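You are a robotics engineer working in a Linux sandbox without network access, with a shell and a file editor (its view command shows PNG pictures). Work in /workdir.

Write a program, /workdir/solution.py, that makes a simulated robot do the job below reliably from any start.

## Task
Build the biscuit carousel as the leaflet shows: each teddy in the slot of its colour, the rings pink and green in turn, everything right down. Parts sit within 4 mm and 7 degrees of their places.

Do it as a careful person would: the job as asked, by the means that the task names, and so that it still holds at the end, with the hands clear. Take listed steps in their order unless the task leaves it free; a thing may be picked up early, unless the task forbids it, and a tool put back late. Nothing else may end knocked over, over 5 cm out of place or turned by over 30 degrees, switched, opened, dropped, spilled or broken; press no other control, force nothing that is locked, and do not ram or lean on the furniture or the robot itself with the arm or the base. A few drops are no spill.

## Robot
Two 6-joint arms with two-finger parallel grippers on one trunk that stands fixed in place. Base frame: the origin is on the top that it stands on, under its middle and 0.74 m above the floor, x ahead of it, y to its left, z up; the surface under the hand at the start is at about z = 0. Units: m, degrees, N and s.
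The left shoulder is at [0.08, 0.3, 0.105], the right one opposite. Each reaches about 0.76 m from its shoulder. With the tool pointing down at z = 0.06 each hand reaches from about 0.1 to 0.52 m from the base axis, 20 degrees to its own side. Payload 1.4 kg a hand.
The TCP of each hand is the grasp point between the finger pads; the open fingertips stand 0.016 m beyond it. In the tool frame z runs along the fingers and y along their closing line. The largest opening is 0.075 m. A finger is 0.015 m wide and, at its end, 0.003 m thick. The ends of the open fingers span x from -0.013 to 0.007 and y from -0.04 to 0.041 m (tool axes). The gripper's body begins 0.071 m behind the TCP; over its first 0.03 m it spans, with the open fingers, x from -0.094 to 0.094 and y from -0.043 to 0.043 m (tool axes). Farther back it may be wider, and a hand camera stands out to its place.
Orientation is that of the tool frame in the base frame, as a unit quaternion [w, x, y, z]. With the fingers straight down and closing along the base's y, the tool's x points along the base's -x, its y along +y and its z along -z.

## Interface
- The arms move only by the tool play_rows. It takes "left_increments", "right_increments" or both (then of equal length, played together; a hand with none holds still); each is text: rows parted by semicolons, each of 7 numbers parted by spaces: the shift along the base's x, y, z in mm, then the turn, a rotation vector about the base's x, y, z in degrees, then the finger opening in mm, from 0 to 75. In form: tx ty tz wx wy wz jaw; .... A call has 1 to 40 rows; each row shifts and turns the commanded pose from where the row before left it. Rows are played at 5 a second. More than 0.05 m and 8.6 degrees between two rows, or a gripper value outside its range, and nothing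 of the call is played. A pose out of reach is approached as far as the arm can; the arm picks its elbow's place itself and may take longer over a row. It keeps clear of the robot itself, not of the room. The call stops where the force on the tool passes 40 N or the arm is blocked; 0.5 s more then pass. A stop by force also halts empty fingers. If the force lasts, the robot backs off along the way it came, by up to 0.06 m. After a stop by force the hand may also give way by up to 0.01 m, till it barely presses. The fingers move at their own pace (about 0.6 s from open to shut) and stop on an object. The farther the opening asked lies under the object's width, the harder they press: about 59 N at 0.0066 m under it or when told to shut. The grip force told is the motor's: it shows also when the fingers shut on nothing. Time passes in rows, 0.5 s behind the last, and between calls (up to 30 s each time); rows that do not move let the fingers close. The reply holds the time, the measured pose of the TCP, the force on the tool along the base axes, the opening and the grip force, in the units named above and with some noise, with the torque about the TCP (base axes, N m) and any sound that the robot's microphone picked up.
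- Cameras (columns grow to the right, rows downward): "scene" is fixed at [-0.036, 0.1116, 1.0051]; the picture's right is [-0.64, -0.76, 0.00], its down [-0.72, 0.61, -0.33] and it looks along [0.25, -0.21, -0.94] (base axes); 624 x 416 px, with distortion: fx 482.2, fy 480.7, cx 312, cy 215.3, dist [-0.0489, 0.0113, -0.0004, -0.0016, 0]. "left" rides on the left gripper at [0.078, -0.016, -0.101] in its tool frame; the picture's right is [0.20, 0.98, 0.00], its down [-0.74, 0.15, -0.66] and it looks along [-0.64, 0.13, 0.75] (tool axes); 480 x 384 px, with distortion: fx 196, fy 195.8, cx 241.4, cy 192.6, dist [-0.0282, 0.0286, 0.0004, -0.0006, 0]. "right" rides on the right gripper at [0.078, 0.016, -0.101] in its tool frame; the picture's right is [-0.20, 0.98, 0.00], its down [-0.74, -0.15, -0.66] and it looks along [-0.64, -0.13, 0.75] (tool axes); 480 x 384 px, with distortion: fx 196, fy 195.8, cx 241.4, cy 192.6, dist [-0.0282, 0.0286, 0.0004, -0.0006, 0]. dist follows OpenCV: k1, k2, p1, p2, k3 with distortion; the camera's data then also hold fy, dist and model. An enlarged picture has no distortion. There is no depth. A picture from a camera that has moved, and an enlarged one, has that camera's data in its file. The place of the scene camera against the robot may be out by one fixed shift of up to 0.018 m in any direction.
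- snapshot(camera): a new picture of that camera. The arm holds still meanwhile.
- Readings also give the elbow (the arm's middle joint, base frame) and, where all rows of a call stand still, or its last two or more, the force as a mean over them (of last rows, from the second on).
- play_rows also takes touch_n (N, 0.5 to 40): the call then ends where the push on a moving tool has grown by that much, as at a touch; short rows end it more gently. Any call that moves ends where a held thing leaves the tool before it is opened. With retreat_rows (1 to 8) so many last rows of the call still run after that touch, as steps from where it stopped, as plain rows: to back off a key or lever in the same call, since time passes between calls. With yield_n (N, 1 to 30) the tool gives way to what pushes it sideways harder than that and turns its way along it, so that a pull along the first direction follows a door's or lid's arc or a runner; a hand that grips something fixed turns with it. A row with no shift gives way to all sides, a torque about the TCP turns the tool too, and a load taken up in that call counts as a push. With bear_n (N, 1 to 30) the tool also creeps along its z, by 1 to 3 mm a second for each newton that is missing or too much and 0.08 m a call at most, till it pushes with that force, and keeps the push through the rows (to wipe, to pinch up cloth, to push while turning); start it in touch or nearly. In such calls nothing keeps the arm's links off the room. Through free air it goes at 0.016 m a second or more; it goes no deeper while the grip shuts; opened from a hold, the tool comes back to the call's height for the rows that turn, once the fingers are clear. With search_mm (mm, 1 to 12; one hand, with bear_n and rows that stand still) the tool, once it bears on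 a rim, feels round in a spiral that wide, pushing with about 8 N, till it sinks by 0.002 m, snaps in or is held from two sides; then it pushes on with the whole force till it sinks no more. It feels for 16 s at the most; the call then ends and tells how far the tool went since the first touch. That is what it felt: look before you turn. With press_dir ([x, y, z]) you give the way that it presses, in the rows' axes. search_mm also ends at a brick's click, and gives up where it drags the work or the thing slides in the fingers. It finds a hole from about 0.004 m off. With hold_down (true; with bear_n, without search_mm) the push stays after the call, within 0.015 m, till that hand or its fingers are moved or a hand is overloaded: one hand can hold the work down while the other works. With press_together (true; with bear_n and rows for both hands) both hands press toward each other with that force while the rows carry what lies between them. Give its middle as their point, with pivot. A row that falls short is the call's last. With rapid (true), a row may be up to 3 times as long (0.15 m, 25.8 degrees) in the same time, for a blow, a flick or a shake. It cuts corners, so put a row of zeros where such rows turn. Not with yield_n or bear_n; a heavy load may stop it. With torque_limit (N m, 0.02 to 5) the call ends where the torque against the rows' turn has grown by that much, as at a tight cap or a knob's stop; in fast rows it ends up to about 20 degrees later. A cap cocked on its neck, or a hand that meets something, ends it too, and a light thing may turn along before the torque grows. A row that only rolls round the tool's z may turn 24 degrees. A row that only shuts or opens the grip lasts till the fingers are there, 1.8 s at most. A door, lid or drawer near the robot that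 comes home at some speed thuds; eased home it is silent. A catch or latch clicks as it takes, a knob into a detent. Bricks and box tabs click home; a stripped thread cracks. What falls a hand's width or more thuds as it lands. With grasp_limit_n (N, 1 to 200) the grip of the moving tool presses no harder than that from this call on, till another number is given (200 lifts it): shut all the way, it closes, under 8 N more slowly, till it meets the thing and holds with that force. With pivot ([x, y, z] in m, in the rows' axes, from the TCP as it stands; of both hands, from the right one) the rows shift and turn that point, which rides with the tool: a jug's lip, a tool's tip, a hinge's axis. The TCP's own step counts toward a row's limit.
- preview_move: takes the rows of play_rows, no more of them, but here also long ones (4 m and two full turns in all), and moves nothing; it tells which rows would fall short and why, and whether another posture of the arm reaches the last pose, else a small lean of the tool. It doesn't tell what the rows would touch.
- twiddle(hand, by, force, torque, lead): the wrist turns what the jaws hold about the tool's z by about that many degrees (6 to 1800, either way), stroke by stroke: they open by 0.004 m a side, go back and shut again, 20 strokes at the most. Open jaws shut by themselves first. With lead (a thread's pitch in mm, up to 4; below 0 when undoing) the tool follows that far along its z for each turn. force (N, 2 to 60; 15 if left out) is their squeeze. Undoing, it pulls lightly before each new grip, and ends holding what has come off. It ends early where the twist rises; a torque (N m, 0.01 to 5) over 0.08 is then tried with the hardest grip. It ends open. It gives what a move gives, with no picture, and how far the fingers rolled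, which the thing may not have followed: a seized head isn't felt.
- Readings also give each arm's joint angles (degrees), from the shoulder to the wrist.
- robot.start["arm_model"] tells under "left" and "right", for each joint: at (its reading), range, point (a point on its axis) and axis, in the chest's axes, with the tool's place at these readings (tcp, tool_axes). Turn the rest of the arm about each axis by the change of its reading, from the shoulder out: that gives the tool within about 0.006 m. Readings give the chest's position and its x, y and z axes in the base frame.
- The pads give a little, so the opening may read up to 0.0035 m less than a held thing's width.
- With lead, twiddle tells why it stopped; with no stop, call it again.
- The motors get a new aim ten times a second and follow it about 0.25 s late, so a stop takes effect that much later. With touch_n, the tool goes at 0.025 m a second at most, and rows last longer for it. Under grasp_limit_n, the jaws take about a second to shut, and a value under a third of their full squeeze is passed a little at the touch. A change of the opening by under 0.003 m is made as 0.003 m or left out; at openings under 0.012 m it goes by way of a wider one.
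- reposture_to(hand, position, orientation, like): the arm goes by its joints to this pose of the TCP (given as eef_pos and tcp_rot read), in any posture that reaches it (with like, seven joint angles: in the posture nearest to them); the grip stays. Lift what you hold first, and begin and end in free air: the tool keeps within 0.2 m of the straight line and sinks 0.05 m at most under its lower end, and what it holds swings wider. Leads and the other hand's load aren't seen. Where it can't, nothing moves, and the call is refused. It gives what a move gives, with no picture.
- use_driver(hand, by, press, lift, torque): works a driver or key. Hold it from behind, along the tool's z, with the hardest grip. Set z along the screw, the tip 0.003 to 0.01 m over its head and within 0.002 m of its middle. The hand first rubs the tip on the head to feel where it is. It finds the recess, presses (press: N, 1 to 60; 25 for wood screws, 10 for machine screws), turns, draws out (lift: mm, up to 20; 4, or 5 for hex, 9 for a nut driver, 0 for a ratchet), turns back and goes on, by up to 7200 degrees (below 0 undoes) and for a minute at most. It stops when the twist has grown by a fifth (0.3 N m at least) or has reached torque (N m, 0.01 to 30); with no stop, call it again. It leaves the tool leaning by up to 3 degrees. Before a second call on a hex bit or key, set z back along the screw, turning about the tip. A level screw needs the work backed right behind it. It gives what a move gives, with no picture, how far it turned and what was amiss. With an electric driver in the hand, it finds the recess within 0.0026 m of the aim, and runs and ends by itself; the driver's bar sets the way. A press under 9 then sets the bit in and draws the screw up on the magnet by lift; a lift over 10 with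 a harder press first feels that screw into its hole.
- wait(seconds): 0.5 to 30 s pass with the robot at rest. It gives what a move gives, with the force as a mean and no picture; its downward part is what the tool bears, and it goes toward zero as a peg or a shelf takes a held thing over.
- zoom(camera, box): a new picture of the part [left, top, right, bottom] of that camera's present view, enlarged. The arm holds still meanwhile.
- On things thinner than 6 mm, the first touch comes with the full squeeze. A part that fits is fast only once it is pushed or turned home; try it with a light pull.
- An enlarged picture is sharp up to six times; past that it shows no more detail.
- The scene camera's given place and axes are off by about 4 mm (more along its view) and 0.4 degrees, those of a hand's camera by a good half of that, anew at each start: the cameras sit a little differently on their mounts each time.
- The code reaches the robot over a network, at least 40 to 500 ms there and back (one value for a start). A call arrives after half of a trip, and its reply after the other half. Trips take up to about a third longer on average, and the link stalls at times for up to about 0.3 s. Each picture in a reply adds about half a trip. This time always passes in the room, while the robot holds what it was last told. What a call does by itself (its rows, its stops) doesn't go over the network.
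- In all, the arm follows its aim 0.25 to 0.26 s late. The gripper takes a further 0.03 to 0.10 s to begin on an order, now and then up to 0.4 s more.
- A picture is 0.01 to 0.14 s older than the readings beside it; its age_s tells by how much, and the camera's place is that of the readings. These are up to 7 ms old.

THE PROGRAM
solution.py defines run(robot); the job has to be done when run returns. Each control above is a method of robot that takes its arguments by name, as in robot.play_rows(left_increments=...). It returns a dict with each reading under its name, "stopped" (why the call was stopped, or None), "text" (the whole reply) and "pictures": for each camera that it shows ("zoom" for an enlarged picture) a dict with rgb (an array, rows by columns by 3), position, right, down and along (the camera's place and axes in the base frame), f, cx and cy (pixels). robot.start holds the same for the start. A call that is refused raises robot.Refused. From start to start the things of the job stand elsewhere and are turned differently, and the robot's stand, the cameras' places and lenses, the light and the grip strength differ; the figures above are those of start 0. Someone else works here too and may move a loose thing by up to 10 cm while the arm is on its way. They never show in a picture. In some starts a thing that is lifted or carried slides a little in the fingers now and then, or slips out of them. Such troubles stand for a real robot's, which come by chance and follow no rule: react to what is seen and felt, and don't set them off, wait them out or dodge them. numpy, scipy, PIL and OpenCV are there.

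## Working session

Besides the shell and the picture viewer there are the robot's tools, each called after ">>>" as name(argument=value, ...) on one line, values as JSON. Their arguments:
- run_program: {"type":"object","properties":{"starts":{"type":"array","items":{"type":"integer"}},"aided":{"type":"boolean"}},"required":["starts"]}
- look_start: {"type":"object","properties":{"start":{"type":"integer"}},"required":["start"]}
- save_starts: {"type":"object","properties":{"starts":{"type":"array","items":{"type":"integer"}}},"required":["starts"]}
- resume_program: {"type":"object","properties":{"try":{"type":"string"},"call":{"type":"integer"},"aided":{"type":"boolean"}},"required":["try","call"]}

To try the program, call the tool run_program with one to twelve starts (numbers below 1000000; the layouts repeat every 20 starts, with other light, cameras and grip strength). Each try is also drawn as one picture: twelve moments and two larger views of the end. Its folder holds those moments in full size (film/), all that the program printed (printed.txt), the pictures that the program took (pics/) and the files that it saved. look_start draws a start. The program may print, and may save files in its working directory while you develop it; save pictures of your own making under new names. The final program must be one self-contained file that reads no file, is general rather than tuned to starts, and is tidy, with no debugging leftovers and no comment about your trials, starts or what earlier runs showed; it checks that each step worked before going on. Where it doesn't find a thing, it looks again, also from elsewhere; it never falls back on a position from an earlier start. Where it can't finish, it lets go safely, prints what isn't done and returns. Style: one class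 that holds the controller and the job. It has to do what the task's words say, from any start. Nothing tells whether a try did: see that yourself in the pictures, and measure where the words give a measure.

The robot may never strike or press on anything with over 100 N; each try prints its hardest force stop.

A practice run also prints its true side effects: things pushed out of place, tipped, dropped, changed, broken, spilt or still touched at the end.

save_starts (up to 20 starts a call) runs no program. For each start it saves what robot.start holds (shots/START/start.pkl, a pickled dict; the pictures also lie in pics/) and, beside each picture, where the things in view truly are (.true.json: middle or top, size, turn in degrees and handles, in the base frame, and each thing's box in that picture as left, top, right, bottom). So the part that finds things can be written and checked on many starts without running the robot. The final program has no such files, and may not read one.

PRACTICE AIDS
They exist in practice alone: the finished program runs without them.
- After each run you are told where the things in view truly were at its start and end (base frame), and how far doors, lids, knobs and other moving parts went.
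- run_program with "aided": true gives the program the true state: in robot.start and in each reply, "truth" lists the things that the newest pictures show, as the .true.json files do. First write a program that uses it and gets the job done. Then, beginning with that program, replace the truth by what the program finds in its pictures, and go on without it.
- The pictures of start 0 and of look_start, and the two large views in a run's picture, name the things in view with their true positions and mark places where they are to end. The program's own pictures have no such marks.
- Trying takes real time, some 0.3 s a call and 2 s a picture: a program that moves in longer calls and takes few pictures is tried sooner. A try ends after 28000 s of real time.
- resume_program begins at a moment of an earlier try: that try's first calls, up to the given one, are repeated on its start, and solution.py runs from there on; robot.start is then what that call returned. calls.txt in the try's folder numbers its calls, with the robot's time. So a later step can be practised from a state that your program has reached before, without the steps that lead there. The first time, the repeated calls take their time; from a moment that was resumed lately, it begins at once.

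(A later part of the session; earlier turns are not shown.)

```bash
cd /workdir && sed -n 1,450p src/e_job.py
```

```text
# ---------------------------------------------------------------- the job

TALLEST = 135
RACK_TOP = 24
LIFT, HOVER, MARGIN, SPARE = 45, 12, 14, 13
FRAIL = 6
TOLERANCE = (4, 7)
TILTS, FLAT_TILTS = (0, 12, 24, 35, 45, 58), (66, 78, 90)
HARD = 24  # the cost of a plan above which a part is rather put down on the way and gripped anew


class Trouble(Exception):
    """A step did not work."""


@dataclass(eq=False)
class Seat:
    kind: str
    colour: str
    pose: np.ndarray  # in the frame of the carousel's base
    depth: float  # that the part goes down after it has met its slot, hole or dowel
    on: object = None  # the seat of the part that it is sighted by, if that is not the base
    part: Thing = None

    def __str__(self):
        return f'{self.colour} {self.kind}'

    def takes(self, part):
        return (part.kind, part.colour) == (self.kind, self.colour)


def leaflet_steps():
    """The seats of each step, in the leaflet's order."""
    heights = DECK + RING_HEIGHT * np.arange(6)
    corners = [turn(Z, 45 + 90 * k) @ shift(HOLE_RADIUS) for k in range(4)]
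    roof = Seat('roof', 'pink', shift(z=heights[5]), DOWEL_TOP - heights[5])
    on_roof = heights[5] + ROOF_PLATE
    return [
        *([Seat('ring', ('pink', 'green')[k % 2], shift(z=z), DOWEL_TOP - z)] for k, z in enumerate(heights[:5])),
        [Seat('teddy', colour, turn(Z, 90 * k) @ shift(SLOT_RADIUS, 0, DECK - TAB) @ turn(Z, 90), TAB)
         for k, colour in enumerate(SLOT_COLOURS)],
        [Seat('pole', 'red', corner @ shift(z=DECK - POLE_DEPTH), POLE_DEPTH) for corner in corners],
        [roof],
        [Seat('meringue', 'pale', corner @ shift(z=on_roof), DECK - POLE_DEPTH + POLE_LENGTH - on_roof, roof)
         for corner in corners],
        [Seat('heart', 'pink', shift(z=heights[5] + ROOF_HEIGHT - STICK_DEPTH) @ turn(Z, 90), STICK_DEPTH, roof)],
    ]


@dataclass
class Plan:
    cost: float
    arm: Arm
    part: Thing
    seat: Seat
    grip: Grip
    grasp: np.ndarray  # the tool in the part's frame
    delivery: np.ndarray  # the tool in the base's frame, with the part in its seat
    short: float  # height above the seat at which the part is let go


class CarouselBuilder:
    def __init__(self, robot):
        self.robot = robot
        self.arms = [Arm(name, robot.start) for name in ('left', 'right')]
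        self.steps = leaflet_steps()
        self.seats = [seat for step in self.steps for seat in step]
        self.base = None
        self.loose = []
        self.racks = []
        self.lost = []
        self.vacated = []
        self.surveyed = self.base_in_doubt = False
        self.random = np.random.default_rng(0)

    # ------------------------------------------------------------ the room

    def other(self, arm):
        return self.arms[arm is self.arms[0]]

    def painted(self, without=None):
        """The base and the known parts."""
        return [thing for thing in (self.base, *(seat.part for seat in self.seats), *self.loose)
                if thing and thing is not without]

    def things(self):
        return self.painted() + self.racks

    def move_base(self, frame):
        """Takes the base, with all that is on it, to stand where it was seen."""
        change = shift(*frame[:2, 3]) @ turn(Z, heading(frame[:3, 0])) @ inverse(self.base.pose)
        for thing in [self.base, *(seat.part for seat in self.seats if seat.part)]:
            thing.pose = change @ thing.pose

    def robot_bodies(self):
        return [body for arm in self.arms for body in arm.bodies(arm.tool, arm.width)]

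    def obstacles(self, arm, without=None, others=None, floor=0):
        """Everything that an arm must keep clear of; the leaflet stands behind the work."""
        behind = max([400] + [thing.foot[0] + (120 if thing is self.base else 38)
                              for thing in [*self.racks, self.base] if thing])
        other = self.other(arm)
        return Obstacles([
            *(thing for thing in self.things() if thing is not without and thing is not arm.load),
            *(other.bodies(other.tool, WIDEST) if others is None else others),
            fixture(shift(), slab(2000, 2000, -200, floor if self.surveyed else TALLEST)),
            fixture(shift(behind) @ turn(Y, 12) @ shift(200), slab(200, 2000, -100, 1000)),
            fixture(shift(), drum(58, 0, 1000)),
            fixture(pose(arm.foot), drum(55, 0, 145)), fixture(pose(other.foot), drum(105, 0, 300))])

    # ------------------------------------------------------------ moving

    def play(self, arm, path, in_touch=False):
        """Plays a row for each set of joint readings, leading every joint by its dead band."""
        if min(map(room_to_turn, path)) < min(room_to_turn(arm.joints), 0) - 1:
            raise Trouble(f'the {arm.name} arm cannot reach where it should go')
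        lead, last, rows = arm.solve(arm.command) - arm.joints, arm.joints, []
        driven = abs(path[-1] - arm.joints) > np.radians(0.3)
        for joints in path:
            moving, way, band = abs(joints - last) > np.radians(0.04), np.sign(joints - last), arm.dead_band(joints)
            lead = np.where(moving, way * np.clip(way * lead, band, 2 * band), lead)
            last = np.where(moving, joints, last)
            command = arm.tool_at(last + lead)
            step = np.r_[command[:3, 3] - arm.command[:3, 3], np.degrees(to_twist(command @ inverse(arm.command))[3:])]
            cuts = int(max(length(step[:3]) / 48, length(step[3:]) / 8.3)) + 1
            rows += [(*step / cuts, arm.opening)] * cuts
            arm.command = command
        for done in range(0, len(rows), 40):
            self.send(arm, rows[done:done + 40])
        if not in_touch:
            miss = arm.joints - path[-1]
            arm.command = arm.tool_at(last + lead + 0.25 * driven * np.clip(miss, -0.012, 0.012))
            if (apart(arm.reading, arm.tool_at(path[-1])) > (14, 3)).any():
                arm.command = arm.reading
                raise Trouble(f'the {arm.name} arm did not get where it was sent')

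    def send(self, arm, rows):
        text = ';'.join(' '.join(f'{value:.3f}' for value in row) for row in rows)
        reply = self.robot.play_rows(**{arm.name + '_increments': text}, grasp_limit_n=arm.grasp_limit)
        for each in self.arms:
            each.update(reply)
        if reply['stopped'] or 'out of reach' in reply['text']:
            arm.command = arm.reading
            raise Trouble(f'the {arm.name} arm stopped: {reply["stopped"] or "out of reach"}')

    def set_fingers(self, arm, opening, grasp_limit=NO_LIMIT):
        arm.opening, arm.grasp_limit = opening, grasp_limit
        self.send(arm, [(0, 0, 0, 0, 0, 0, opening)])

    def glide(self, arm, goal, speed=8, in_touch=False):
        """Moves the tool along a straight line, by about `speed` millimetres a row."""
        start = arm.tool
        step = to_twist(inverse(start) @ goal)
        count = int(max(length(step[:3]), length(step[3:]) * 200) / speed) + 2
        path = np.array([arm.joints_for(start @ from_twist(step * share)) for share in eased(count)])
        swing = path[:, 0] - arm.joints[0] - arm.slack
        path[:, 0] += np.where(abs(swing) > np.radians(0.04), np.sign(swing) * BACKLASH, -arm.slack)
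        self.play(arm, path, in_touch)

    def route(self, arm, goal):
        """Joint readings at the corners of a clear way to a tool pose, or None."""
        obstacles = self.obstacles(arm, floor=15)
        load = arm.load_points()

        def room(joints):
            tool = arm.true_tool(joints)
            return min(arm.clearance(tool, arm.width, obstacles, load), MARGIN + 0.4 * arm.room_from_itself(tool),
                       MARGIN + 4 * room_to_turn(joints))

        def is_clear(a, b):
            """Near the two ends, a leg may be as tight as they are."""
            count = int(rows_between(arm, nodes[a], nodes[b]) * 2.5) + 1
            early, late = (min(rooms[end] - 1.5, MARGIN) for end in (a, b))
            return all(room(nodes[a] + (nodes[b] - nodes[a]) * k / count) > min(MARGIN, early + 2 * k, late + 2 * (count - k))
                       for k in self.random.permutation(np.arange(1, count)))

        def offer(stations):
            for joints in stations:
                if room_to_turn(joints) > 1 and room(joints) > min(MARGIN, min(rooms[:2]) + 5):
                    nodes.append(joints)
                    rooms.append(room(joints))

        nodes = [arm.joints, arm.joints_for(goal)]
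        rooms, known = [room(joints) for joints in nodes], {}
        for tool, joints in zip((arm.tool, goal), nodes[:2]):
            inward = unit((arm.foot - tool[:3, 3]) * (1, 1, 0))
            offer(arm.joints_for(pose(back * inward + up * Z) @ tool)
                  for up, back in ((25, 0), (55, 0), (100, 0), (40, 40), (100, 50), (150, 120)))
            offer([arm.joints_for(self.tucked(arm, np.degrees(joints[0])))])
        for _ in range(4):
            tools = np.array([arm.tool_at(joints)[:3, 3] for joints in nodes])
            costs = 40 + length(tools - tools[:, None]) + 60 * length(np.array(nodes) - np.array(nodes)[:, None])
            while way := cheapest_way(costs, [leg for leg, clear in known.items() if not clear]):
                for leg in zip(way, way[1:]):
                    if leg not in known:
                        known[leg] = known[leg[::-1]] = is_clear(*leg)
                    if not known[leg]:
                        break
                else:
                    return [nodes[k] for k in way[1:]]
            ends = np.array(nodes)[self.random.integers(len(nodes), size=(2, 30))]
            offer(ends[0] + (ends[1] - ends[0]) * self.random.random((30, 1)) + self.random.normal(0, 0.2, (30, 6)))
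        return None

    def try_travel(self, arm, goal):
        """Takes the tool to a pose if there is a clear way; the other arm makes room if it has to."""
        other = self.other(arm)
        taken = arm.clearance(goal, arm.width, Obstacles(other.bodies(other.tool, WIDEST))) < MARGIN
        corners = None if taken else self.route(arm, goal)
        if corners is None and not other.load and self.park(other):
            corners = self.route(arm, goal)
        if corners:
            self.follow(arm, corners)
        return bool(corners)

    def travel(self, arm, goal):
        if not self.try_travel(arm, goal):
            raise Trouble(f'there is no clear way for the {arm.name} arm')

    def follow(self, arm, corners):
        path = []
        for start, end in zip([arm.joints, *corners], corners):
            path += [start + (end - start) * share for share in eased(int(rows_between(arm, start, end)) + 2)]
        self.play(arm, path)

    @staticmethod
    def tucked(arm, azimuth):
        return pose(arm.foot) @ turn(Z, azimuth) @ shift(210, 0, 250) @ pointing(0, 35)

    def park(self, arm):
        corners = self.route(arm, self.tucked(arm, np.sign(arm.foot[1]) * 30))
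        if corners:
            self.follow(arm, corners)
        return bool(corners)

    # ------------------------------------------------------------ looking

    def look(self, arm, centre, radius):
        """An enlarged picture of a ball of space, by one hand's camera."""
        camera = arm.camera_at(arm.tool)
        corners = camera.project(centre + radius * np.r_[np.eye(3), -np.eye(3)] @ camera.pose[:3, :3].T)
        half = camera.size / 2 * np.clip((np.ptp(corners, axis=0) / camera.size).max(), 1 / 6, 0.6)
        middle = np.clip((corners.min(0) + corners.max(0)) / 2, half, camera.size - half)
        reply = self.robot.zoom(camera=arm.name, box=[round(value) for value in (*middle - half, *middle + half)])
        picture = reply['pictures']['zoom']
        arm.read(picture_pose(picture) @ inverse(arm.mount))
        return View(picture, arm.camera_at(arm.tool).pose, self.robot_bodies())

    @staticmethod
    def viewpoints(arm, target, distances, elevations, rolls=(0,), sides=(0,)):
        """Tool poses within reach from which the hand's camera has a target past the fingers, or that far to a side."""
        for side, azimuth, distance, elevation, roll in product(sides, range(-120, 121, 15), distances, elevations, rolls):
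            sight = pointing(azimuth, 90 - elevation)
            tool = (pose(target - distance * sight[:3, 2]) @ sight @ turn(Z, roll) @ turn(X, side) @ turn(Y, 12)
                    @ pose(-arm.mount[:3, 3]))
            if room_to_turn(arm.joints_for(tool)) > 3 and arm.room_from_itself(tool) > 5:
                yield tool

    def go_and_look(self, target, radius, arms=None):
        """Looks at a place from a clear viewpoint that is picked with some chance in it."""
        options = [(length(apply(tool, arm.mount[:3, 3]) - target) + 150 * length(arm.joints_for(tool)[4:])
                    + 0.3 * length(arm.foot - target) + 80 * self.random.random(), arm, tool) for arm in arms or self.arms
                   for tool in self.viewpoints(arm, target, (300, 370, 450, 550), (35, 50, 65))]
        for _, arm, tool in sorted(options, key=first):
            if arm.clearance(tool, arm.width, self.obstacles(arm, others=[])) > 25 and self.try_travel(arm, tool):
                return arm, self.look(arm, target, radius)
        raise Trouble('no viewpoint within reach')

    def find_base(self, arm, view, centre, radius):
        """The base as a sharp picture shows it to an arm that may be far off in its reckoning, or None."""
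        def settle(start):
            base.pose = start
            freedom = Freedom(base, pose(base.foot + DECK * Z), spread(20, 20, 20, 5, 5, 5))
            mounted = [Thing(seat.kind, seat.colour, start @ seat.pose) for seat in self.seats if seat.part]
            result = fit([view], [base], [freedom], mounted, (8, 5, 3, 2, 1.2, 0.8))
            return result.share(base), view, base.pose, freedom.frame, result.information

        base = Thing('base', 'white', np.eye(4))
        for _ in range(2):
            found = [(0,)]
            for height in (0, -25, 25):
                found += map(settle, view.search(base, shift(z=height), centre, radius, 1))
                share, *sighting = max(found, key=first)
                if share > 0.65:
                    return sighting
            if share < 0.3:
                break
            centre, radius = apply(sighting[1], DECK * Z), 50
            view = self.look(arm, centre, 95)
        return None

    def calibrate(self):
        """Finds the base, and each arm's errors from how the base looks in different postures."""
        sightings = []
        for attempt in range(6):
            centre = np.array([330, (-80, -300, 140)[attempt % 3], 0])
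            with suppress(Trouble):
                if self.sight_base(*self.go_and_look(centre, 260), centre, 300, sightings):
                    break
        else:
            raise Trouble('the base is not to be found')
        for arm in self.arms:
            self.park(self.other(arm))
            obstacles = self.obstacles(arm)
            tools = [tool for tool in self.viewpoints(arm, self.base.foot + DECK * Z, (270, 340, 420, 500),
                                                      (30, 45, 60, 75), (-70, 0, 70))
                     if arm.clearance(tool, arm.width, obstacles) > 35]
            postures = np.array([arm.joints_for(tool) for tool in tools])
            novelty = -length(postures[:, 4:])
            for attempt in range(14):
                seen = [joints for each, joints, *_ in sightings if each is arm]
                if len(seen) >= 9:
                    break
                pick = np.argmax(novelty)
                novelty = np.minimum(novelty if attempt else np.inf, length(postures - postures[pick]))
                with suppress(Trouble):
                    self.travel(arm, tools[pick])
                    view = self.look(arm, self.base.foot + DECK * Z, 100 if len(seen) > 2 else 130)
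                    self.sight_base(arm, view, self.base.foot, 130, sightings)

    def sight_base(self, arm, view, centre, radius, sightings):
        """Adds a sighting of the base to the calibration, if a picture shows it."""
        sighting = self.find_base(arm, view, centre, radius)
        if sighting is None:
            return False
        view, seen, frame, information = sighting
        doubt = np.linalg.inv(information) + np.diag(spread(0.7, 0.7, 0.7, 0.13, 0.13, 0.13) ** 2)
        sightings.append((arm, arm.joints, arm.slack, inverse(view.pose) @ seen, inverse(frame) @ seen,
                          np.linalg.cholesky(np.linalg.inv(doubt)).T))
        misfits = self.solve_errors(sightings, seen)
        if misfits.max() > 8:
            del sightings[misfits.argmax()]
            self.solve_errors(sightings, self.base.pose)
        return True

    def solve_errors(self, sightings, guess):
        """Solves for the arms' errors and the base's place, and tells how ill each sighting fits them."""
        def unpacked(values):
            return (shift(*values[:2]) @ turn(Z, values[2]),
                    dict(zip(self.arms, USUAL_ERRORS + values[3:].reshape(2, -1) * ERROR_SPREAD)))

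        def residuals(values):
            base, errors = unpacked(values)
            misfits = [values[3:], *((arm.true_tool(arm.home, 0, errors[arm]) - arm.tool_at(arm.home))[:3, 3] / 2.5
                                     for arm in self.arms)]
            for arm, joints, slack, in_camera, in_frame, weight in sightings:
                camera = arm.true_tool(joints, slack, errors[arm]) @ arm.mount @ from_twist(errors[arm][10:16])
                misfits.append(weight @ to_twist(in_frame @ inverse(camera @ in_camera) @ base @ inverse(in_frame)))
            return np.concatenate(misfits)

        start = np.r_[guess[:2, 3], heading(guess[:3, 0]), *((arm.errors - USUAL_ERRORS) / ERROR_SPREAD for arm in self.arms)]
        solution = least_squares(residuals, start, method='lm', max_nfev=200)
        base, errors = unpacked(solution.x)
        self.base = Thing('base', 'white', base)
        for arm in self.arms:
            arm.errors = errors[arm]
        return length(solution.fun[-6 * len(sightings):].reshape(-1, 6))

    # ------------------------------------------------------------ finding the parts

    @staticmethod
    def rack_under(thing):
        """The piece of rack that a part stands in, if it does."""
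        halves = {'teddy': (39, 35), 'pole': (24, 35), 'heart': (24, 35)}.get(thing.kind)
        return [fixture(shift(*thing.foot[:2]), slab(*halves, 0, RACK_TOP))] if halves and not thing.astray else []

    def settle_part(self, thing, view, others, aside=()):
        """Fits a part that rests about where it is thought to be, and tells how like it the picture is."""
        kind, aside = KINDS[thing.kind], [copy(each) for each in aside]

        def settle(pivot, leeway, reaches):
            doubts = [Freedom(each, pose(thing.centre), spread(1.2, 1.2, 1.2, 0.3, 0.3, 0.3)) for each in aside]
            return fit([view, *aside], [thing], [Freedom(thing, pose(pivot), leeway), *doubts],
                       others + self.rack_under(thing), reaches)

        rise, lean, yaw = kind.leeway
        if thing.astray:
            result = settle(thing.centre, spread(10, 10, 5, 8, 8, max(yaw, 8)), (8, 5, 2.5, 1.2, 0.8))
        else:
            thing.pose = shift(z=kind.rest_height - thing.foot[2]) @ thing.pose
            result = settle(thing.foot, spread(10, 10, rise, lean, lean, yaw), (5, 2.5, 1.2, 0.8))
        if thing.kind == 'ring' and not thing.astray and angle(thing.pose[:3, 2], Z) < 7:
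            thing.pose = pose(thing.foot)
            result = settle(thing.foot, spread(5, 5, 3, 0.3, 0.3, 0.01), (2, 1))
        contrast = np.mean([each.contrasts(thing, np.zeros((1, 3)), others) for each in (view, *aside)])
        return (result.share(thing) + contrast) / 2

    @staticmethod
    def candidates(view, kind, colour, centre, radius, count, known):
        """Parts of one sort that a picture may show around a centre, standing as they are laid out."""
        rest = shift(z=KINDS[kind].rest_height)
        probe = Thing(kind, colour, rest)
        return [Thing(kind, colour, start) for start in view.search(probe, rest, centre, radius, count, known)]

    def fallen(self, view, kind, colour, centre, radius):
        """Parts of one sort that a picture may show lying on the table, or on or against the base or the rack."""
        supports, probe = Obstacles([self.base, *self.racks]), Thing(kind, colour, np.eye(4))
        for tilt, height in product(KINDS[kind].falls, (2, 14, 26)):
            probe.pose = turn(X, tilt) @ pose(-probe.shape.centre)
            for start in view.search(probe, shift(z=height) @ probe.on_top, centre, radius, 2, self.painted(self.base)):
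                thing = Thing(kind, colour, start, astray=True)
                gap = supports.distances(np.array([[*thing.centre[:2], 20]]))[0]
                if gap > -3 if height < 5 else gap < 60 - 2 * height:
                    yield thing

    def missing(self):
        """How many parts of each sort are still needed and not known, the large ones first."""
        needed = Counter((seat.kind, seat.colour) for seat in self.seats if not seat.part)
        needed -= Counter((part.kind, part.colour) for part in self.loose)
        return sorted(needed.items(), key=lambda item: list(KINDS).index(item[0][0]))

    def take_stock(self, arm, view, centre, radius):
        """Adds the missing parts that a picture shows and a closer picture bears out."""
        for (kind, colour), count in self.missing():
            things = self.candidates(view, kind, colour, centre, radius, 4 * count + 3, self.painted())
            things += self.fallen(view, kind, colour, centre, radius) if self.lost else []
            found = [(self.settle_part(thing, view, self.painted()) - 0.05 * thing.astray, thing) for thing in things]
            for likeness, thing in sorted(found, key=first, reverse=True)[:2 * count + 1]:
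                known, middle = self.painted(self.base if thing.astray else None), thing.centre[None]
                if (count and likeness > KINDS[kind].likeness[0] - 0.1
                        and Obstacles(known).distances(middle)[0] > (6 if thing.astray else 18)
                        and view.first_hits(view.project(middle), known)[0][0] < 0
                        and self.settle_part(thing, self.look(arm, thing.centre, thing.shape.radius + 15), self.painted())
                        > KINDS[kind].likeness[0]):
                    self.loose.append(thing)
                    self.racks += self.rack_under(thing)
                    count -= 1

    def survey(self, seat):
        """Looks over the table from ever new viewpoints: at first for all parts, later until a seat's part is known."""
        tiles = [np.array([x, self.base.foot[1] + y, 0]) for x, y in (
            (400, 240), (330, -240), (240, 260), (150, 90), (330, 450), (170, -130), (330, -450), (130, 400))]
        eager = 3 * len(self.lost) + (0 if self.surveyed else len(tiles) + 3)
        for k, centre in enumerate(self.lost * 3 + tiles * 3):
            if not self.missing() or k >= eager and any(map(seat.takes, self.loose)):
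                break
            with suppress(Trouble):
                self.take_stock(*self.go_and_look(centre + 30 * Z, 170), centre, 200)
        self.surveyed, self.lost = True, self.lost[-2:] if self.missing() else []

    def find_base_again(self):
        for _ in range(6):
            sighting = self.find_base(*self.go_and_look(self.base.centre, 190), self.base.foot, 130)
            if sighting:
                self.base_in_doubt = False
                return self.move_base(sighting[1])
        raise Trouble('the base is not to be found')

    def lose(self, part):
        self.loose.remove(part)
```

```bash
cd /workdir && sed -n 450,890p src/e_job.py
```

```text
        self.loose.remove(part)
        self.lost.append(part.foot * (1, 1, 0))

    def locate(self, part, view, aside=()):
        """Fits a loose part anew to a close picture, and for its distance to pictures from aside."""
        others = self.painted(without=part)
        tries = [copy(part), *self.candidates(view, part.kind, part.colour, part.foot, 24, 0 if part.astray else 4, [])]
        likeness, best = max(((self.settle_part(thing, view, others, aside), thing) for thing in tries), key=first)
        if likeness < KINDS[part.kind].likeness[1] or length(best.foot - part.foot) > 30:
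            self.lose(part)
            raise Trouble(f'the {part} is not where it was')
        part.pose = screwed([view], best, best.pose, others + self.rack_under(best)) if part.kind == 'pole' else best.pose

    # ------------------------------------------------------------ planning

    @staticmethod
    def awkwardness(arm, tool, width, rise, obstacles):
        """How tight a tool pose and the way straight up from it are for the arm; infinite if they can't be had."""
        tools, opening = [shift(z=height) @ tool for height in np.linspace(0, rise, int(rise / 25) + 2)], round(width + SPARE)
        joints = arm.joints_for(tool)
        turning = min(room_to_turn(joints), room_to_turn(arm.joints_for(tools[-1])))
        if turning < 4 or apply(tool, arm.mount[:3, 3])[2] < 32 or apply(tool, gripper_points(opening))[:, 2].min() < 1.5:
            return np.inf
        cramped = -min(arm.room_from_itself(tool), arm.room_from_itself(tools[-1]), 0)
        room = min(arm.clearance(each, opening, obstacles) for each in tools)
        strain = abs(joints[4:]) @ (1, 0.6) + (length(tool[:3, 3] - arm.foot) / 420) ** 3
        tightness = 30 / (np.clip(room, 1.5, 25) + 1) + 8 * max(1.5 - room, 0)
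        failures = sum((apart(tool, failed) < (130, 12)).all() for failed in arm.failed_at)
        return tightness + 30 / (turning + 2) + strain + cramped + 4 * failures if room > -3 and cramped < 25 else np.inf

    @staticmethod
    def grasps(kind, tilts):
        """Grips, each with the tool poses in a part's frame that it allows."""
        for grip, tilt in product(kind.grips, tilts):
            tips = 7 * np.cos(np.radians(tilt)) + 6 * np.sin(np.radians(tilt))
            for bearing in grip.bearings:
                yield grip, shift(z=max(grip.height, grip.floor + tips + 2.5)) @ pointing(bearing, tilt) @ inverse(PAD)

    @staticmethod
    def approach_height(part, grasp):
        """How far above its grasp the fingers are well clear of a part."""
        return max(LIFT, part.heights.max() - (part.pose @ grasp)[2, 3] + 35)

    def pickup(self, arm, part, grip, grasp, obstacles):
        """The cost of taking a part by a grasp, and that grasp: lifted if the fingertips would reach under the part."""
        tool, points = part.pose @ grasp, gripper_points(round(grip.width + SPARE))
        lift = max(part.heights.min() + 1.6 - apply(tool, points[points[:, 2] > 10])[:, 2].min(), 0) * part.astray
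        grasp = inverse(part.pose) @ shift(z=lift) @ tool
        cost = self.awkwardness(arm, part.on_top @ grasp, grip.width, self.approach_height(part, grasp), obstacles)
        return cost + 25 * abs(tool[2, 1]) * (lift > 0), grasp

    def delivery(self, arm, seat, grasp, width, obstacles):
        """The easiest way to seat a part that is held by a grasp: its cost, the tool's pose and the fall that is left."""
        tools = [seat.pose @ spun @ grasp for spun in KINDS[seat.kind].turns]
        return min(((self.awkwardness(arm, shift(z=short) @ self.base.pose @ tool, width, seat.depth + HOVER - short, obstacles)
                     + short / 2, tool, short) for tool in tools for short in ((0, 8, 16, 24) if seat.depth > 50 else (0,))),
                   key=first)

    def plans(self, seat):
        """Each arm's easiest way to bring a fitting part to a seat, the better one first."""
        kind, best = KINDS[seat.kind], []
        parts = list(filter(seat.takes, self.loose))
        tilts = TILTS + FLAT_TILTS * any(part.astray for part in parts)
        for arm in [arm for arm in self.arms if arm.load] or self.arms:
            around, plans = {part: self.obstacles(arm, part, [], -100) for part in [None, *parts]}, []
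            if arm.load:
                cost, *delivery = self.delivery(arm, seat, inverse(arm.load_pose), arm.width, around[None])
                plans.append(Plan(cost, arm, arm.load, seat, arm.grip, inverse(arm.load_pose), *delivery))
            for grip, grasp in [] if arm.load else self.grasps(kind, tilts):
                placing, *delivery = self.delivery(arm, seat, grasp, grip.width, around[None])
                placing += grip.penalty + abs(angle(grasp[:3, 2], -Z) - 20) / 30
                for part, spun in product(parts, kind.turns if placing < np.inf else []):
                    picking, taken = self.pickup(arm, part, grip, spun @ grasp, around[part])
                    plans.append(Plan(picking + placing, arm, part, seat, grip, taken, *delivery))
            best += sorted(plans, key=lambda plan: plan.cost)[:1]
        return sorted((plan for plan in best if plan.cost < np.inf), key=lambda plan: plan.cost)

    def anchor(self, seat):
        """What a seat is sighted by, and that thing's place on the base."""
        thing = seat.on.part if seat.on else self.base
        return thing, inverse(self.base.pose) @ thing.pose

    def watching_posts(self, plan):
        """The poses from which the free hand best sees the part go in, across the carrying hand's own sight."""
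        arm, watcher = plan.arm, self.other(plan.arm)
        seated = self.base.pose @ plan.delivery
        hovering = shift(z=plan.seat.depth + HOVER) @ seated
        held, anchor = Thing(plan.part.kind, plan.part.colour, hovering @ inverse(plan.grasp)), self.anchor(plan.seat)[0]
        bodies = arm.bodies(hovering, plan.grip.width)
        obstacles = self.obstacles(watcher, others=[
            body for tool in (hovering, seated, shift(z=LIFT) @ plan.part.pose @ plan.grasp) for body in arm.bodies(tool, WIDEST)])
        target = (held.centre + anchor.centre) / 2
        sights = [(tool, target - apply(tool, watcher.mount[:3, 3])) for tool in (
            watcher.tool, *self.viewpoints(watcher, target, (290, 370, 460, 560), (22, 35, 50), sides=(0, -25, 25)))]
        hopes = [((0.4 + abs(unit(sight) @ hovering[:3, 1])) / (900 + length(sight)) * (1 if k else 1.25), tool)
                 for k, (tool, sight) in enumerate(sights)]
        posts = [(0, None)] * 3
        for worth, tool in sorted(hopes, key=first, reverse=True):
            if worth > posts[-1][0] and watcher.clearance(tool, WIDEST, obstacles) > 20:
                camera = watcher.camera_at(tool)
                scene = [held, *self.things(), *bodies, *watcher.bodies(tool, WIDEST)]
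                for thing in (held, anchor):
                    worth *= len(camera.edges(thing, scene, 60)[0]) / max(len(camera.edges(thing, (), 60)[0]), 35)
                posts = sorted([*posts, (worth, tool)], key=first, reverse=True)[:3]
        return [tool for _, tool in posts if tool is not None]

    def take_post(self, watcher, posts):
        for post in posts:
            if length(post[:3, 3] - watcher.tool[:3, 3]) < 10 or self.try_travel(watcher, post):
                return post
        return None

    # ------------------------------------------------------------ handling

    def home_in(self, arm, goal, point, tolerance, speed=8):
        """Glides to a pose, and again while a point of the tool is further beside its place than the tolerance."""
        for _ in range(4):
            self.glide(arm, goal, speed)
            miss = apply(arm.tool, point) - apply(goal, point)
            if length(miss * (1, 1, 0.25)) < tolerance:
                break

    def grip(self, arm, grip):
        """Shuts the fingers gently. Under a force limit they close by 3 mm at a time, which would crush the
        frailest parts; those are felt for by opening 3 mm and closing 4 mm."""
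        if grip.squeeze > FRAIL:
            return self.set_fingers(arm, 0, grip.squeeze)
        self.set_fingers(arm, grip.width + 1.5)
        for step in (2.8, -3.6) * 8:
            if step > 0 and (arm.squeeze > grip.squeeze or arm.width < grip.width - 4):
                break
            with suppress(Trouble):  # the robot may take the short release for a loss
                self.set_fingers(arm, arm.width + step)

    @staticmethod
    def check_hold(arm):
        if not arm.holds:
            raise Trouble(f'the {arm.load} is not in the fingers')

    def go_beside(self, arm, part, above):
        """Goes near a pose above a part, but turned round the part to see it from another side."""
        obstacles, pivot = self.obstacles(arm, others=[]), pose(part.centre)
        tools = [(self.awkwardness(arm, tool, arm.width, 0, obstacles) - abs(yaw) / 8 + rise / 20, tool)
                 for yaw, rise in product((-40, -30, -20, 20, 30, 40), (0, 25, 50))
                 for tool in [shift(z=rise) @ pivot @ turn(Z, yaw) @ inverse(pivot) @ above]
                 if arm.clearance(tool, arm.width, obstacles) > MARGIN]
        cost, tool = min([(np.inf, None), *tools], key=first)
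        return cost < 20 and self.try_travel(arm, tool)

    def pick(self, plan):
        arm, part, period = plan.arm, plan.part, KINDS[plan.part.kind].period
        planned, hold, rise = part.pose, apply(plan.grasp, PAD[:3, 3]), self.approach_height(part, plan.grasp)

        def measure(aside):
            view = self.look(arm, (part.centre + apply(part.pose, hold)) / 2, min(part.shape.radius + 22, 85))
            self.locate(part, view, aside)
            return view

        def grasp(height):
            return shift(z=height) @ aligned(part.pose, planned, period) @ plan.grasp

        self.set_fingers(arm, plan.grip.width + SPARE)
        aside = [measure([])] if self.go_beside(arm, part, grasp(rise)) else []
        self.travel(arm, grasp(rise))
        measure(aside)
        self.glide(arm, grasp(rise - 8))
        self.glide(arm, grasp(HOVER))
        measure(aside)
        self.home_in(arm, grasp(0), PAD[:3, 3], 1.5, speed=5)
        self.grip(arm, plan.grip)
        arm.taken_from = aligned(part.pose, planned, period)
        arm.load, arm.grip, arm.load_pose = part, plan.grip, inverse(arm.tool) @ arm.taken_from
        arm.load_pose[1, 3] -= apply(arm.load_pose, hold)[1]
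        self.check_hold(arm)
        clear = apply(self.base.pose @ plan.seat.pose, (plan.seat.depth + HOVER) * Z) - part.foot
        self.glide(arm, shift(z=max(LIFT, clear[2] * (length(clear[:2]) < 15))) @ arm.tool)
        self.check_hold(arm)

    def let_go(self, arm, rise):
        self.set_fingers(arm, arm.grip.width + SPARE)
        arm.load = None
        self.glide(arm, shift(z=rise) @ arm.tool)

    def put_back(self, arm):
        goal = arm.taken_from @ inverse(arm.load_pose)
        self.travel(arm, shift(z=LIFT) @ goal)
        self.home_in(arm, shift(z=RACK_TOP - 3) @ goal, arm.load_pose[:3, 3], 1, 4)
        self.lower(arm, goal, (12, 6, 0))
        self.let_go(arm, LIFT)

    def sight(self, seat, part, arm):
        """Measures a part and what it goes on from both hands; gives the base's frame and the part's share of edges."""
        anchor, place = self.anchor(seat)
        corners = np.concatenate([apply(thing.pose, thing.shape.triangles[thing.shape.paints > 0, 0]) for thing in (part, anchor)])
        centre = (corners.min(0) + corners.max(0)) / 2
        views = [self.look(each, centre, length(corners - centre).max()) for each in (arm, self.other(arm))]
        seen = Thing(anchor.kind, anchor.colour, anchor.pose)
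        others = [thing for thing in self.things() if thing is not anchor and thing is not part]
        wobble, pad, guess = KINDS[part.kind].wobble, arm.tool @ PAD, part.pose
        # A hand's own camera is a poor judge of how far off its load is.
        leeway = 3 if len(views[1].edges(part, [seen, *others, *views[1].robot], 60)[0]) > 10 else 0.3

        def settle(start, reaches):
            part.pose = start
            freedoms = [Freedom(part, pad @ turn(Y, -38), spread(3, 1, leeway, wobble * 0.7, wobble, wobble * 0.7))
                        if part is arm.load else Freedom(part, pose(part.centre), spread(4, 4, 4, wobble, wobble, wobble)),
                        Freedom(seen, pose(seen.centre), spread(4, 4, 3, 1, 1, 1.5)),
                        Freedom(views[1], pose(centre), spread(3, 3, 3, 0.5, 0.5, 0.5))]
            result = fit(views, [part, seen], freedoms, others, reaches)
            return result.share(part), result.share(seen), part.pose, seen.pose

        best = settle(part.pose, (7, 4, 2.5, 1.2, 0.8))
        if part is arm.load:
            start = slid(views, part, pad, 8 * wobble, [seen, *others])
            if (apart(start @ pose(part.shape.centre), part.pose @ pose(part.shape.centre)) > (2.5, 4)).any():
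                best = max(best, settle(start, (2.5, 1.2, 0.8)), key=lambda item: item[0] + 0.03 * (item is best))
        share, anchor_share, part.pose, seen.pose = best
        if part.kind == 'pole':
            part.pose = screwed(views, part, guess, [seen, *others], part is arm.load)
        if anchor_share < 0.4:
            self.base_in_doubt = True
            raise Trouble(f'the {anchor.kind} is not where it was')
        frame = seen.pose @ inverse(place)
        if length(frame[:2, 3] - self.base.foot[:2]) > 5 or angle(frame[:3, 0], self.base.pose[:3, 0]) > 5:
            self.move_base(frame)
        return frame, share

    def aim(self, plan):
        """The tool pose that puts the held part in its seat, as the cameras see both now."""
        arm, part = plan.arm, plan.part
        self.check_hold(arm)
        frame, share = self.sight(plan.seat, part, arm)
        if share < 0.25:
            raise Trouble(f'the {part} is not to be seen in the fingers')
        arm.load_pose = inverse(arm.tool) @ part.pose
        like = frame @ plan.delivery @ arm.load_pose
        return aligned(frame @ plan.seat.pose, like, KINDS[part.kind].period) @ inverse(arm.load_pose)

    def lower(self, arm, goal, heights):
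        """Lowers the load by stages. Where it rubs, the soft arm swerves, so the next stage leans against that."""
        foot, lean = arm.load_pose[:3, 3], np.zeros(2)
        for height in heights:
            self.glide(arm, shift(*lean, height) @ goal, 4, in_touch=True)
            miss = apply(arm.tool, foot) - apply(shift(z=height) @ goal, foot)
            if miss[2] > 7:
                break
            lean = lean - 0.8 * miss[:2] if miss[2] > 2 else lean / 2

    def insert(self, plan, nudge):
        """Lowers the held part into its seat, and tells whether it is seen to be down."""
        arm, depth = plan.arm, plan.seat.depth
        goal = self.aim(plan)
        if (apart(goal, self.base.pose @ plan.delivery) > (14, 10)).any():
            raise Trouble(f'the {plan.part} lies otherwise in the fingers than planned')
        self.glide(arm, shift(z=depth + 7) @ goal, 4)
        goal = shift(*nudge + 0.4 * unit(arm.foot - goal[:3, 3])[:2]) @ self.aim(plan)
        self.home_in(arm, shift(z=depth + 4) @ goal, arm.load_pose[:3, 3], 1, 3)
        self.lower(arm, goal, [*np.arange(depth - 3, max(plan.short + 1, depth - 20), -4.5), plan.short - 1.5])
        return arm.tool[2, 3] - self.aim(plan)[2, 3] < plan.short + min(0.35 * depth, 5)

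    def place(self, plan):
        arm, part, seat = plan.arm, plan.part, plan.seat
        for attempt in range(4):
            if self.insert(plan, self.random.normal(0, min(attempt, 1.5), 2)):
                break
            self.glide(arm, shift(z=seat.pose[2, 3] + seat.depth + HOVER - part.foot[2]) @ arm.tool, in_touch=True)
        else:
            raise Trouble(f'the {part} does not go in')
        part.astray = True
        self.let_go(arm, seat.depth + HOVER + 15 - plan.short)

    def inspect(self, seat, part, arm):
        """Takes a part that was let go as seated if the hands see it so, from where they are or from elsewhere."""
        period, middle = KINDS[part.kind].period, pose(part.shape.centre)
        for attempt in range(3):
            if attempt:
                self.go_and_look(part.centre, 100, [(arm, self.other(arm))[attempt - 1]])
            seated = part.pose = aligned(self.base.pose @ seat.pose, part.pose, period)
            frame, share = self.sight(seat, part, arm)
            off = apart(aligned(frame @ seat.pose, part.pose, period) @ middle, part.pose @ middle)
            if share > 0.4 and (off < TOLERANCE).all():
                self.loose.remove(part)
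                seat.part, part.pose = part, aligned(self.base.pose @ seat.pose, seated, period)
                return
        if share < 0.4:
            self.lose(part)
        raise Trouble(f'the {part} does not sit in its seat')

    def ordered(self, step):
        """A step's seats, those far from the robot first."""
        return sorted(step, key=lambda seat: -apply(self.base.pose, seat.pose[:3, 3])[0])

    def carry(self, plans):
        """Carries out the best plan that the free hand can watch, and returns it."""
        plan, posts = next(((plan, posts) for plan in plans if (posts := self.watching_posts(plan))), (plans[0], []))
        arm, watcher = plan.arm, self.other(plan.arm)
        if watcher.opening != WIDEST:
            self.set_fingers(watcher, WIDEST)
        post = self.take_post(watcher, posts)
        try:
            if not arm.load:
                self.pick(plan)
            self.travel(arm, shift(z=plan.seat.depth + HOVER) @ self.base.pose @ plan.delivery)
            self.take_post(watcher, posts if post is None else [post, *posts])
            self.place(plan)
        except Trouble:
            arm.failed_at.append(self.base.pose @ plan.delivery if arm.load else plan.part.pose @ plan.grasp)
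            raise
        return plan

    def relay(self, seat, cost):
        """Puts a part down where it is handier, if that costs less: a teddy in another slot, a ring where an earlier
        one lay, a fallen part on its own spot but turned round. Tells whether it did."""
        def easier(stages):
            return sorted((plan for stage in stages for plan in self.plans(stage) if plan.cost < cost - 5),
                          key=lambda plan: plan.cost)

        slots = [replace(slot, colour=seat.colour) for slot in self.seats
                 if slot.kind == seat.kind == 'teddy' and slot is not seat and not slot.part]
        if plans := easier(slots):
            return bool(self.carry(plans))
        spots = [ring.pose for ring in self.vacated
                 if seat.kind == 'ring' and Obstacles(self.painted()).distances(ring.centre[None])[0] > 30]
        spots += [pose(part.centre + 8 * Z) @ turn(Z, yaw) @ pose(-part.centre) @ part.pose for yaw in (-100, 100)
                  for part in filter(seat.takes, self.loose) if part.pose[2, 2] < 0.5]
        for plan in easier(Seat(seat.kind, seat.colour, inverse(self.base.pose) @ spot, RACK_TOP) for spot in spots):
            if not plan.arm.load:
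                self.pick(plan)
            plan.arm.taken_from = self.base.pose @ plan.delivery @ inverse(plan.grasp)
            self.put_back(plan.arm)
            return True
        return False

    def fill(self, seat):
        plans = self.plans(seat)
        for _ in range(2):
            cost = plans[0].cost if plans else np.inf
            if cost > HARD and self.relay(seat, cost):
                plans = self.plans(seat)
        if not plans:
            self.empty_hands()
            raise Trouble(f'no arm can bring a {seat} to its seat')
        plan = self.carry(plans)
        self.inspect(seat, plan.part, plan.arm)
        if seat.kind == 'ring' and plan.arm.taken_from[2, 2] > 0.999 and plan.arm.taken_from[2, 3] < 14:
            self.vacated.append(Thing(seat.kind, seat.colour, plan.arm.taken_from))

    def complete(self, seat):
        for arm in self.arms:
            arm.failed_at.clear()
        for _ in range(6):
            try:
                if self.base_in_doubt:
                    self.find_base_again()
                if not seat.part:
                    self.survey(seat)
                    self.fill(seat)
                return
            except Trouble as trouble:
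                print(f'Trying again: {trouble}.')
                self.recover()
        raise Trouble(f'the {seat} could not be placed')

    def empty_hands(self):
        for arm in self.arms:
            if arm.load:
                self.put_back(arm)

    def recover(self):
        """Takes both hands straight up into free air, and the empty ones out of the way."""
        for arm in self.arms:
            if arm.load and not arm.holds:
                self.lose(arm.load)
                arm.load = None
            with suppress(Trouble):
                if not arm.load:
                    self.set_fingers(arm, min(arm.width + 6, WIDEST))
                self.lift_clear(arm)
        for arm in self.arms:
            with suppress(Trouble):
                if not arm.load:
                    self.park(arm)

    def lift_clear(self, arm):
        for _ in range(7):
            higher = shift(z=20) @ arm.tool
            if (arm.clearance(arm.tool, arm.width, self.obstacles(arm, others=[], floor=60), arm.load_points()) > 8
                    or room_to_turn(arm.joints_for(higher)) < 1):
                break
            self.glide(arm, higher, in_touch=True)

    def rise(self):
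        for arm in self.arms:
            self.glide(arm, pose(arm.tool[:3, 3] + (-5, 0, 50)) @ pointing(0, 15), speed=15)
            self.follow(arm, [arm.joints_for(self.tucked(arm, 0))])

    def build(self):
        try:
            self.rise()
            self.calibrate()
            for step in self.steps:
                for seat in self.ordered(step):
                    self.complete(seat)
        except (Trouble, self.robot.Refused) as trouble:
            print(f'Stopping: {trouble}.')
            with suppress(Trouble, self.robot.Refused):
                self.empty_hands()
        for arm in self.arms:
            with suppress(Trouble, self.robot.Refused):
                self.park(arm)
        undone = [str(seat) for seat in self.seats if not seat.part]
        print(f'Not in place: {", ".join(undone)}.' if undone else 'The carousel is built.')


def eased(count):
    """Shares of a way for so many rows, slow at both ends."""
    return (1 - np.cos(np.arange(1, count + 1) * np.pi / count)) / 2


def cheapest_way(costs, blocked):
    """The nodes from node 0 to node 1 that cost least without the blocked legs; empty if there is no way."""
    for leg in blocked:
        costs[leg] = 0
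    previous, way = dijkstra(costs, indices=1, return_predecessors=True)[1], [0]
    while way[-1] > 1 or len(way) == 1:
        way.append(previous[way[-1]])
    return way if way[-1] == 1 else []


def rows_between(arm, start, end):
    step = to_twist(inverse(arm.tool_at(start)) @ arm.tool_at(end))
    return max(length(step[:3]) / 25, np.degrees(max(length(step[3:]), abs(end - start).max())) / 4.5)


def run(robot):
    CarouselBuilder(robot).build()
```

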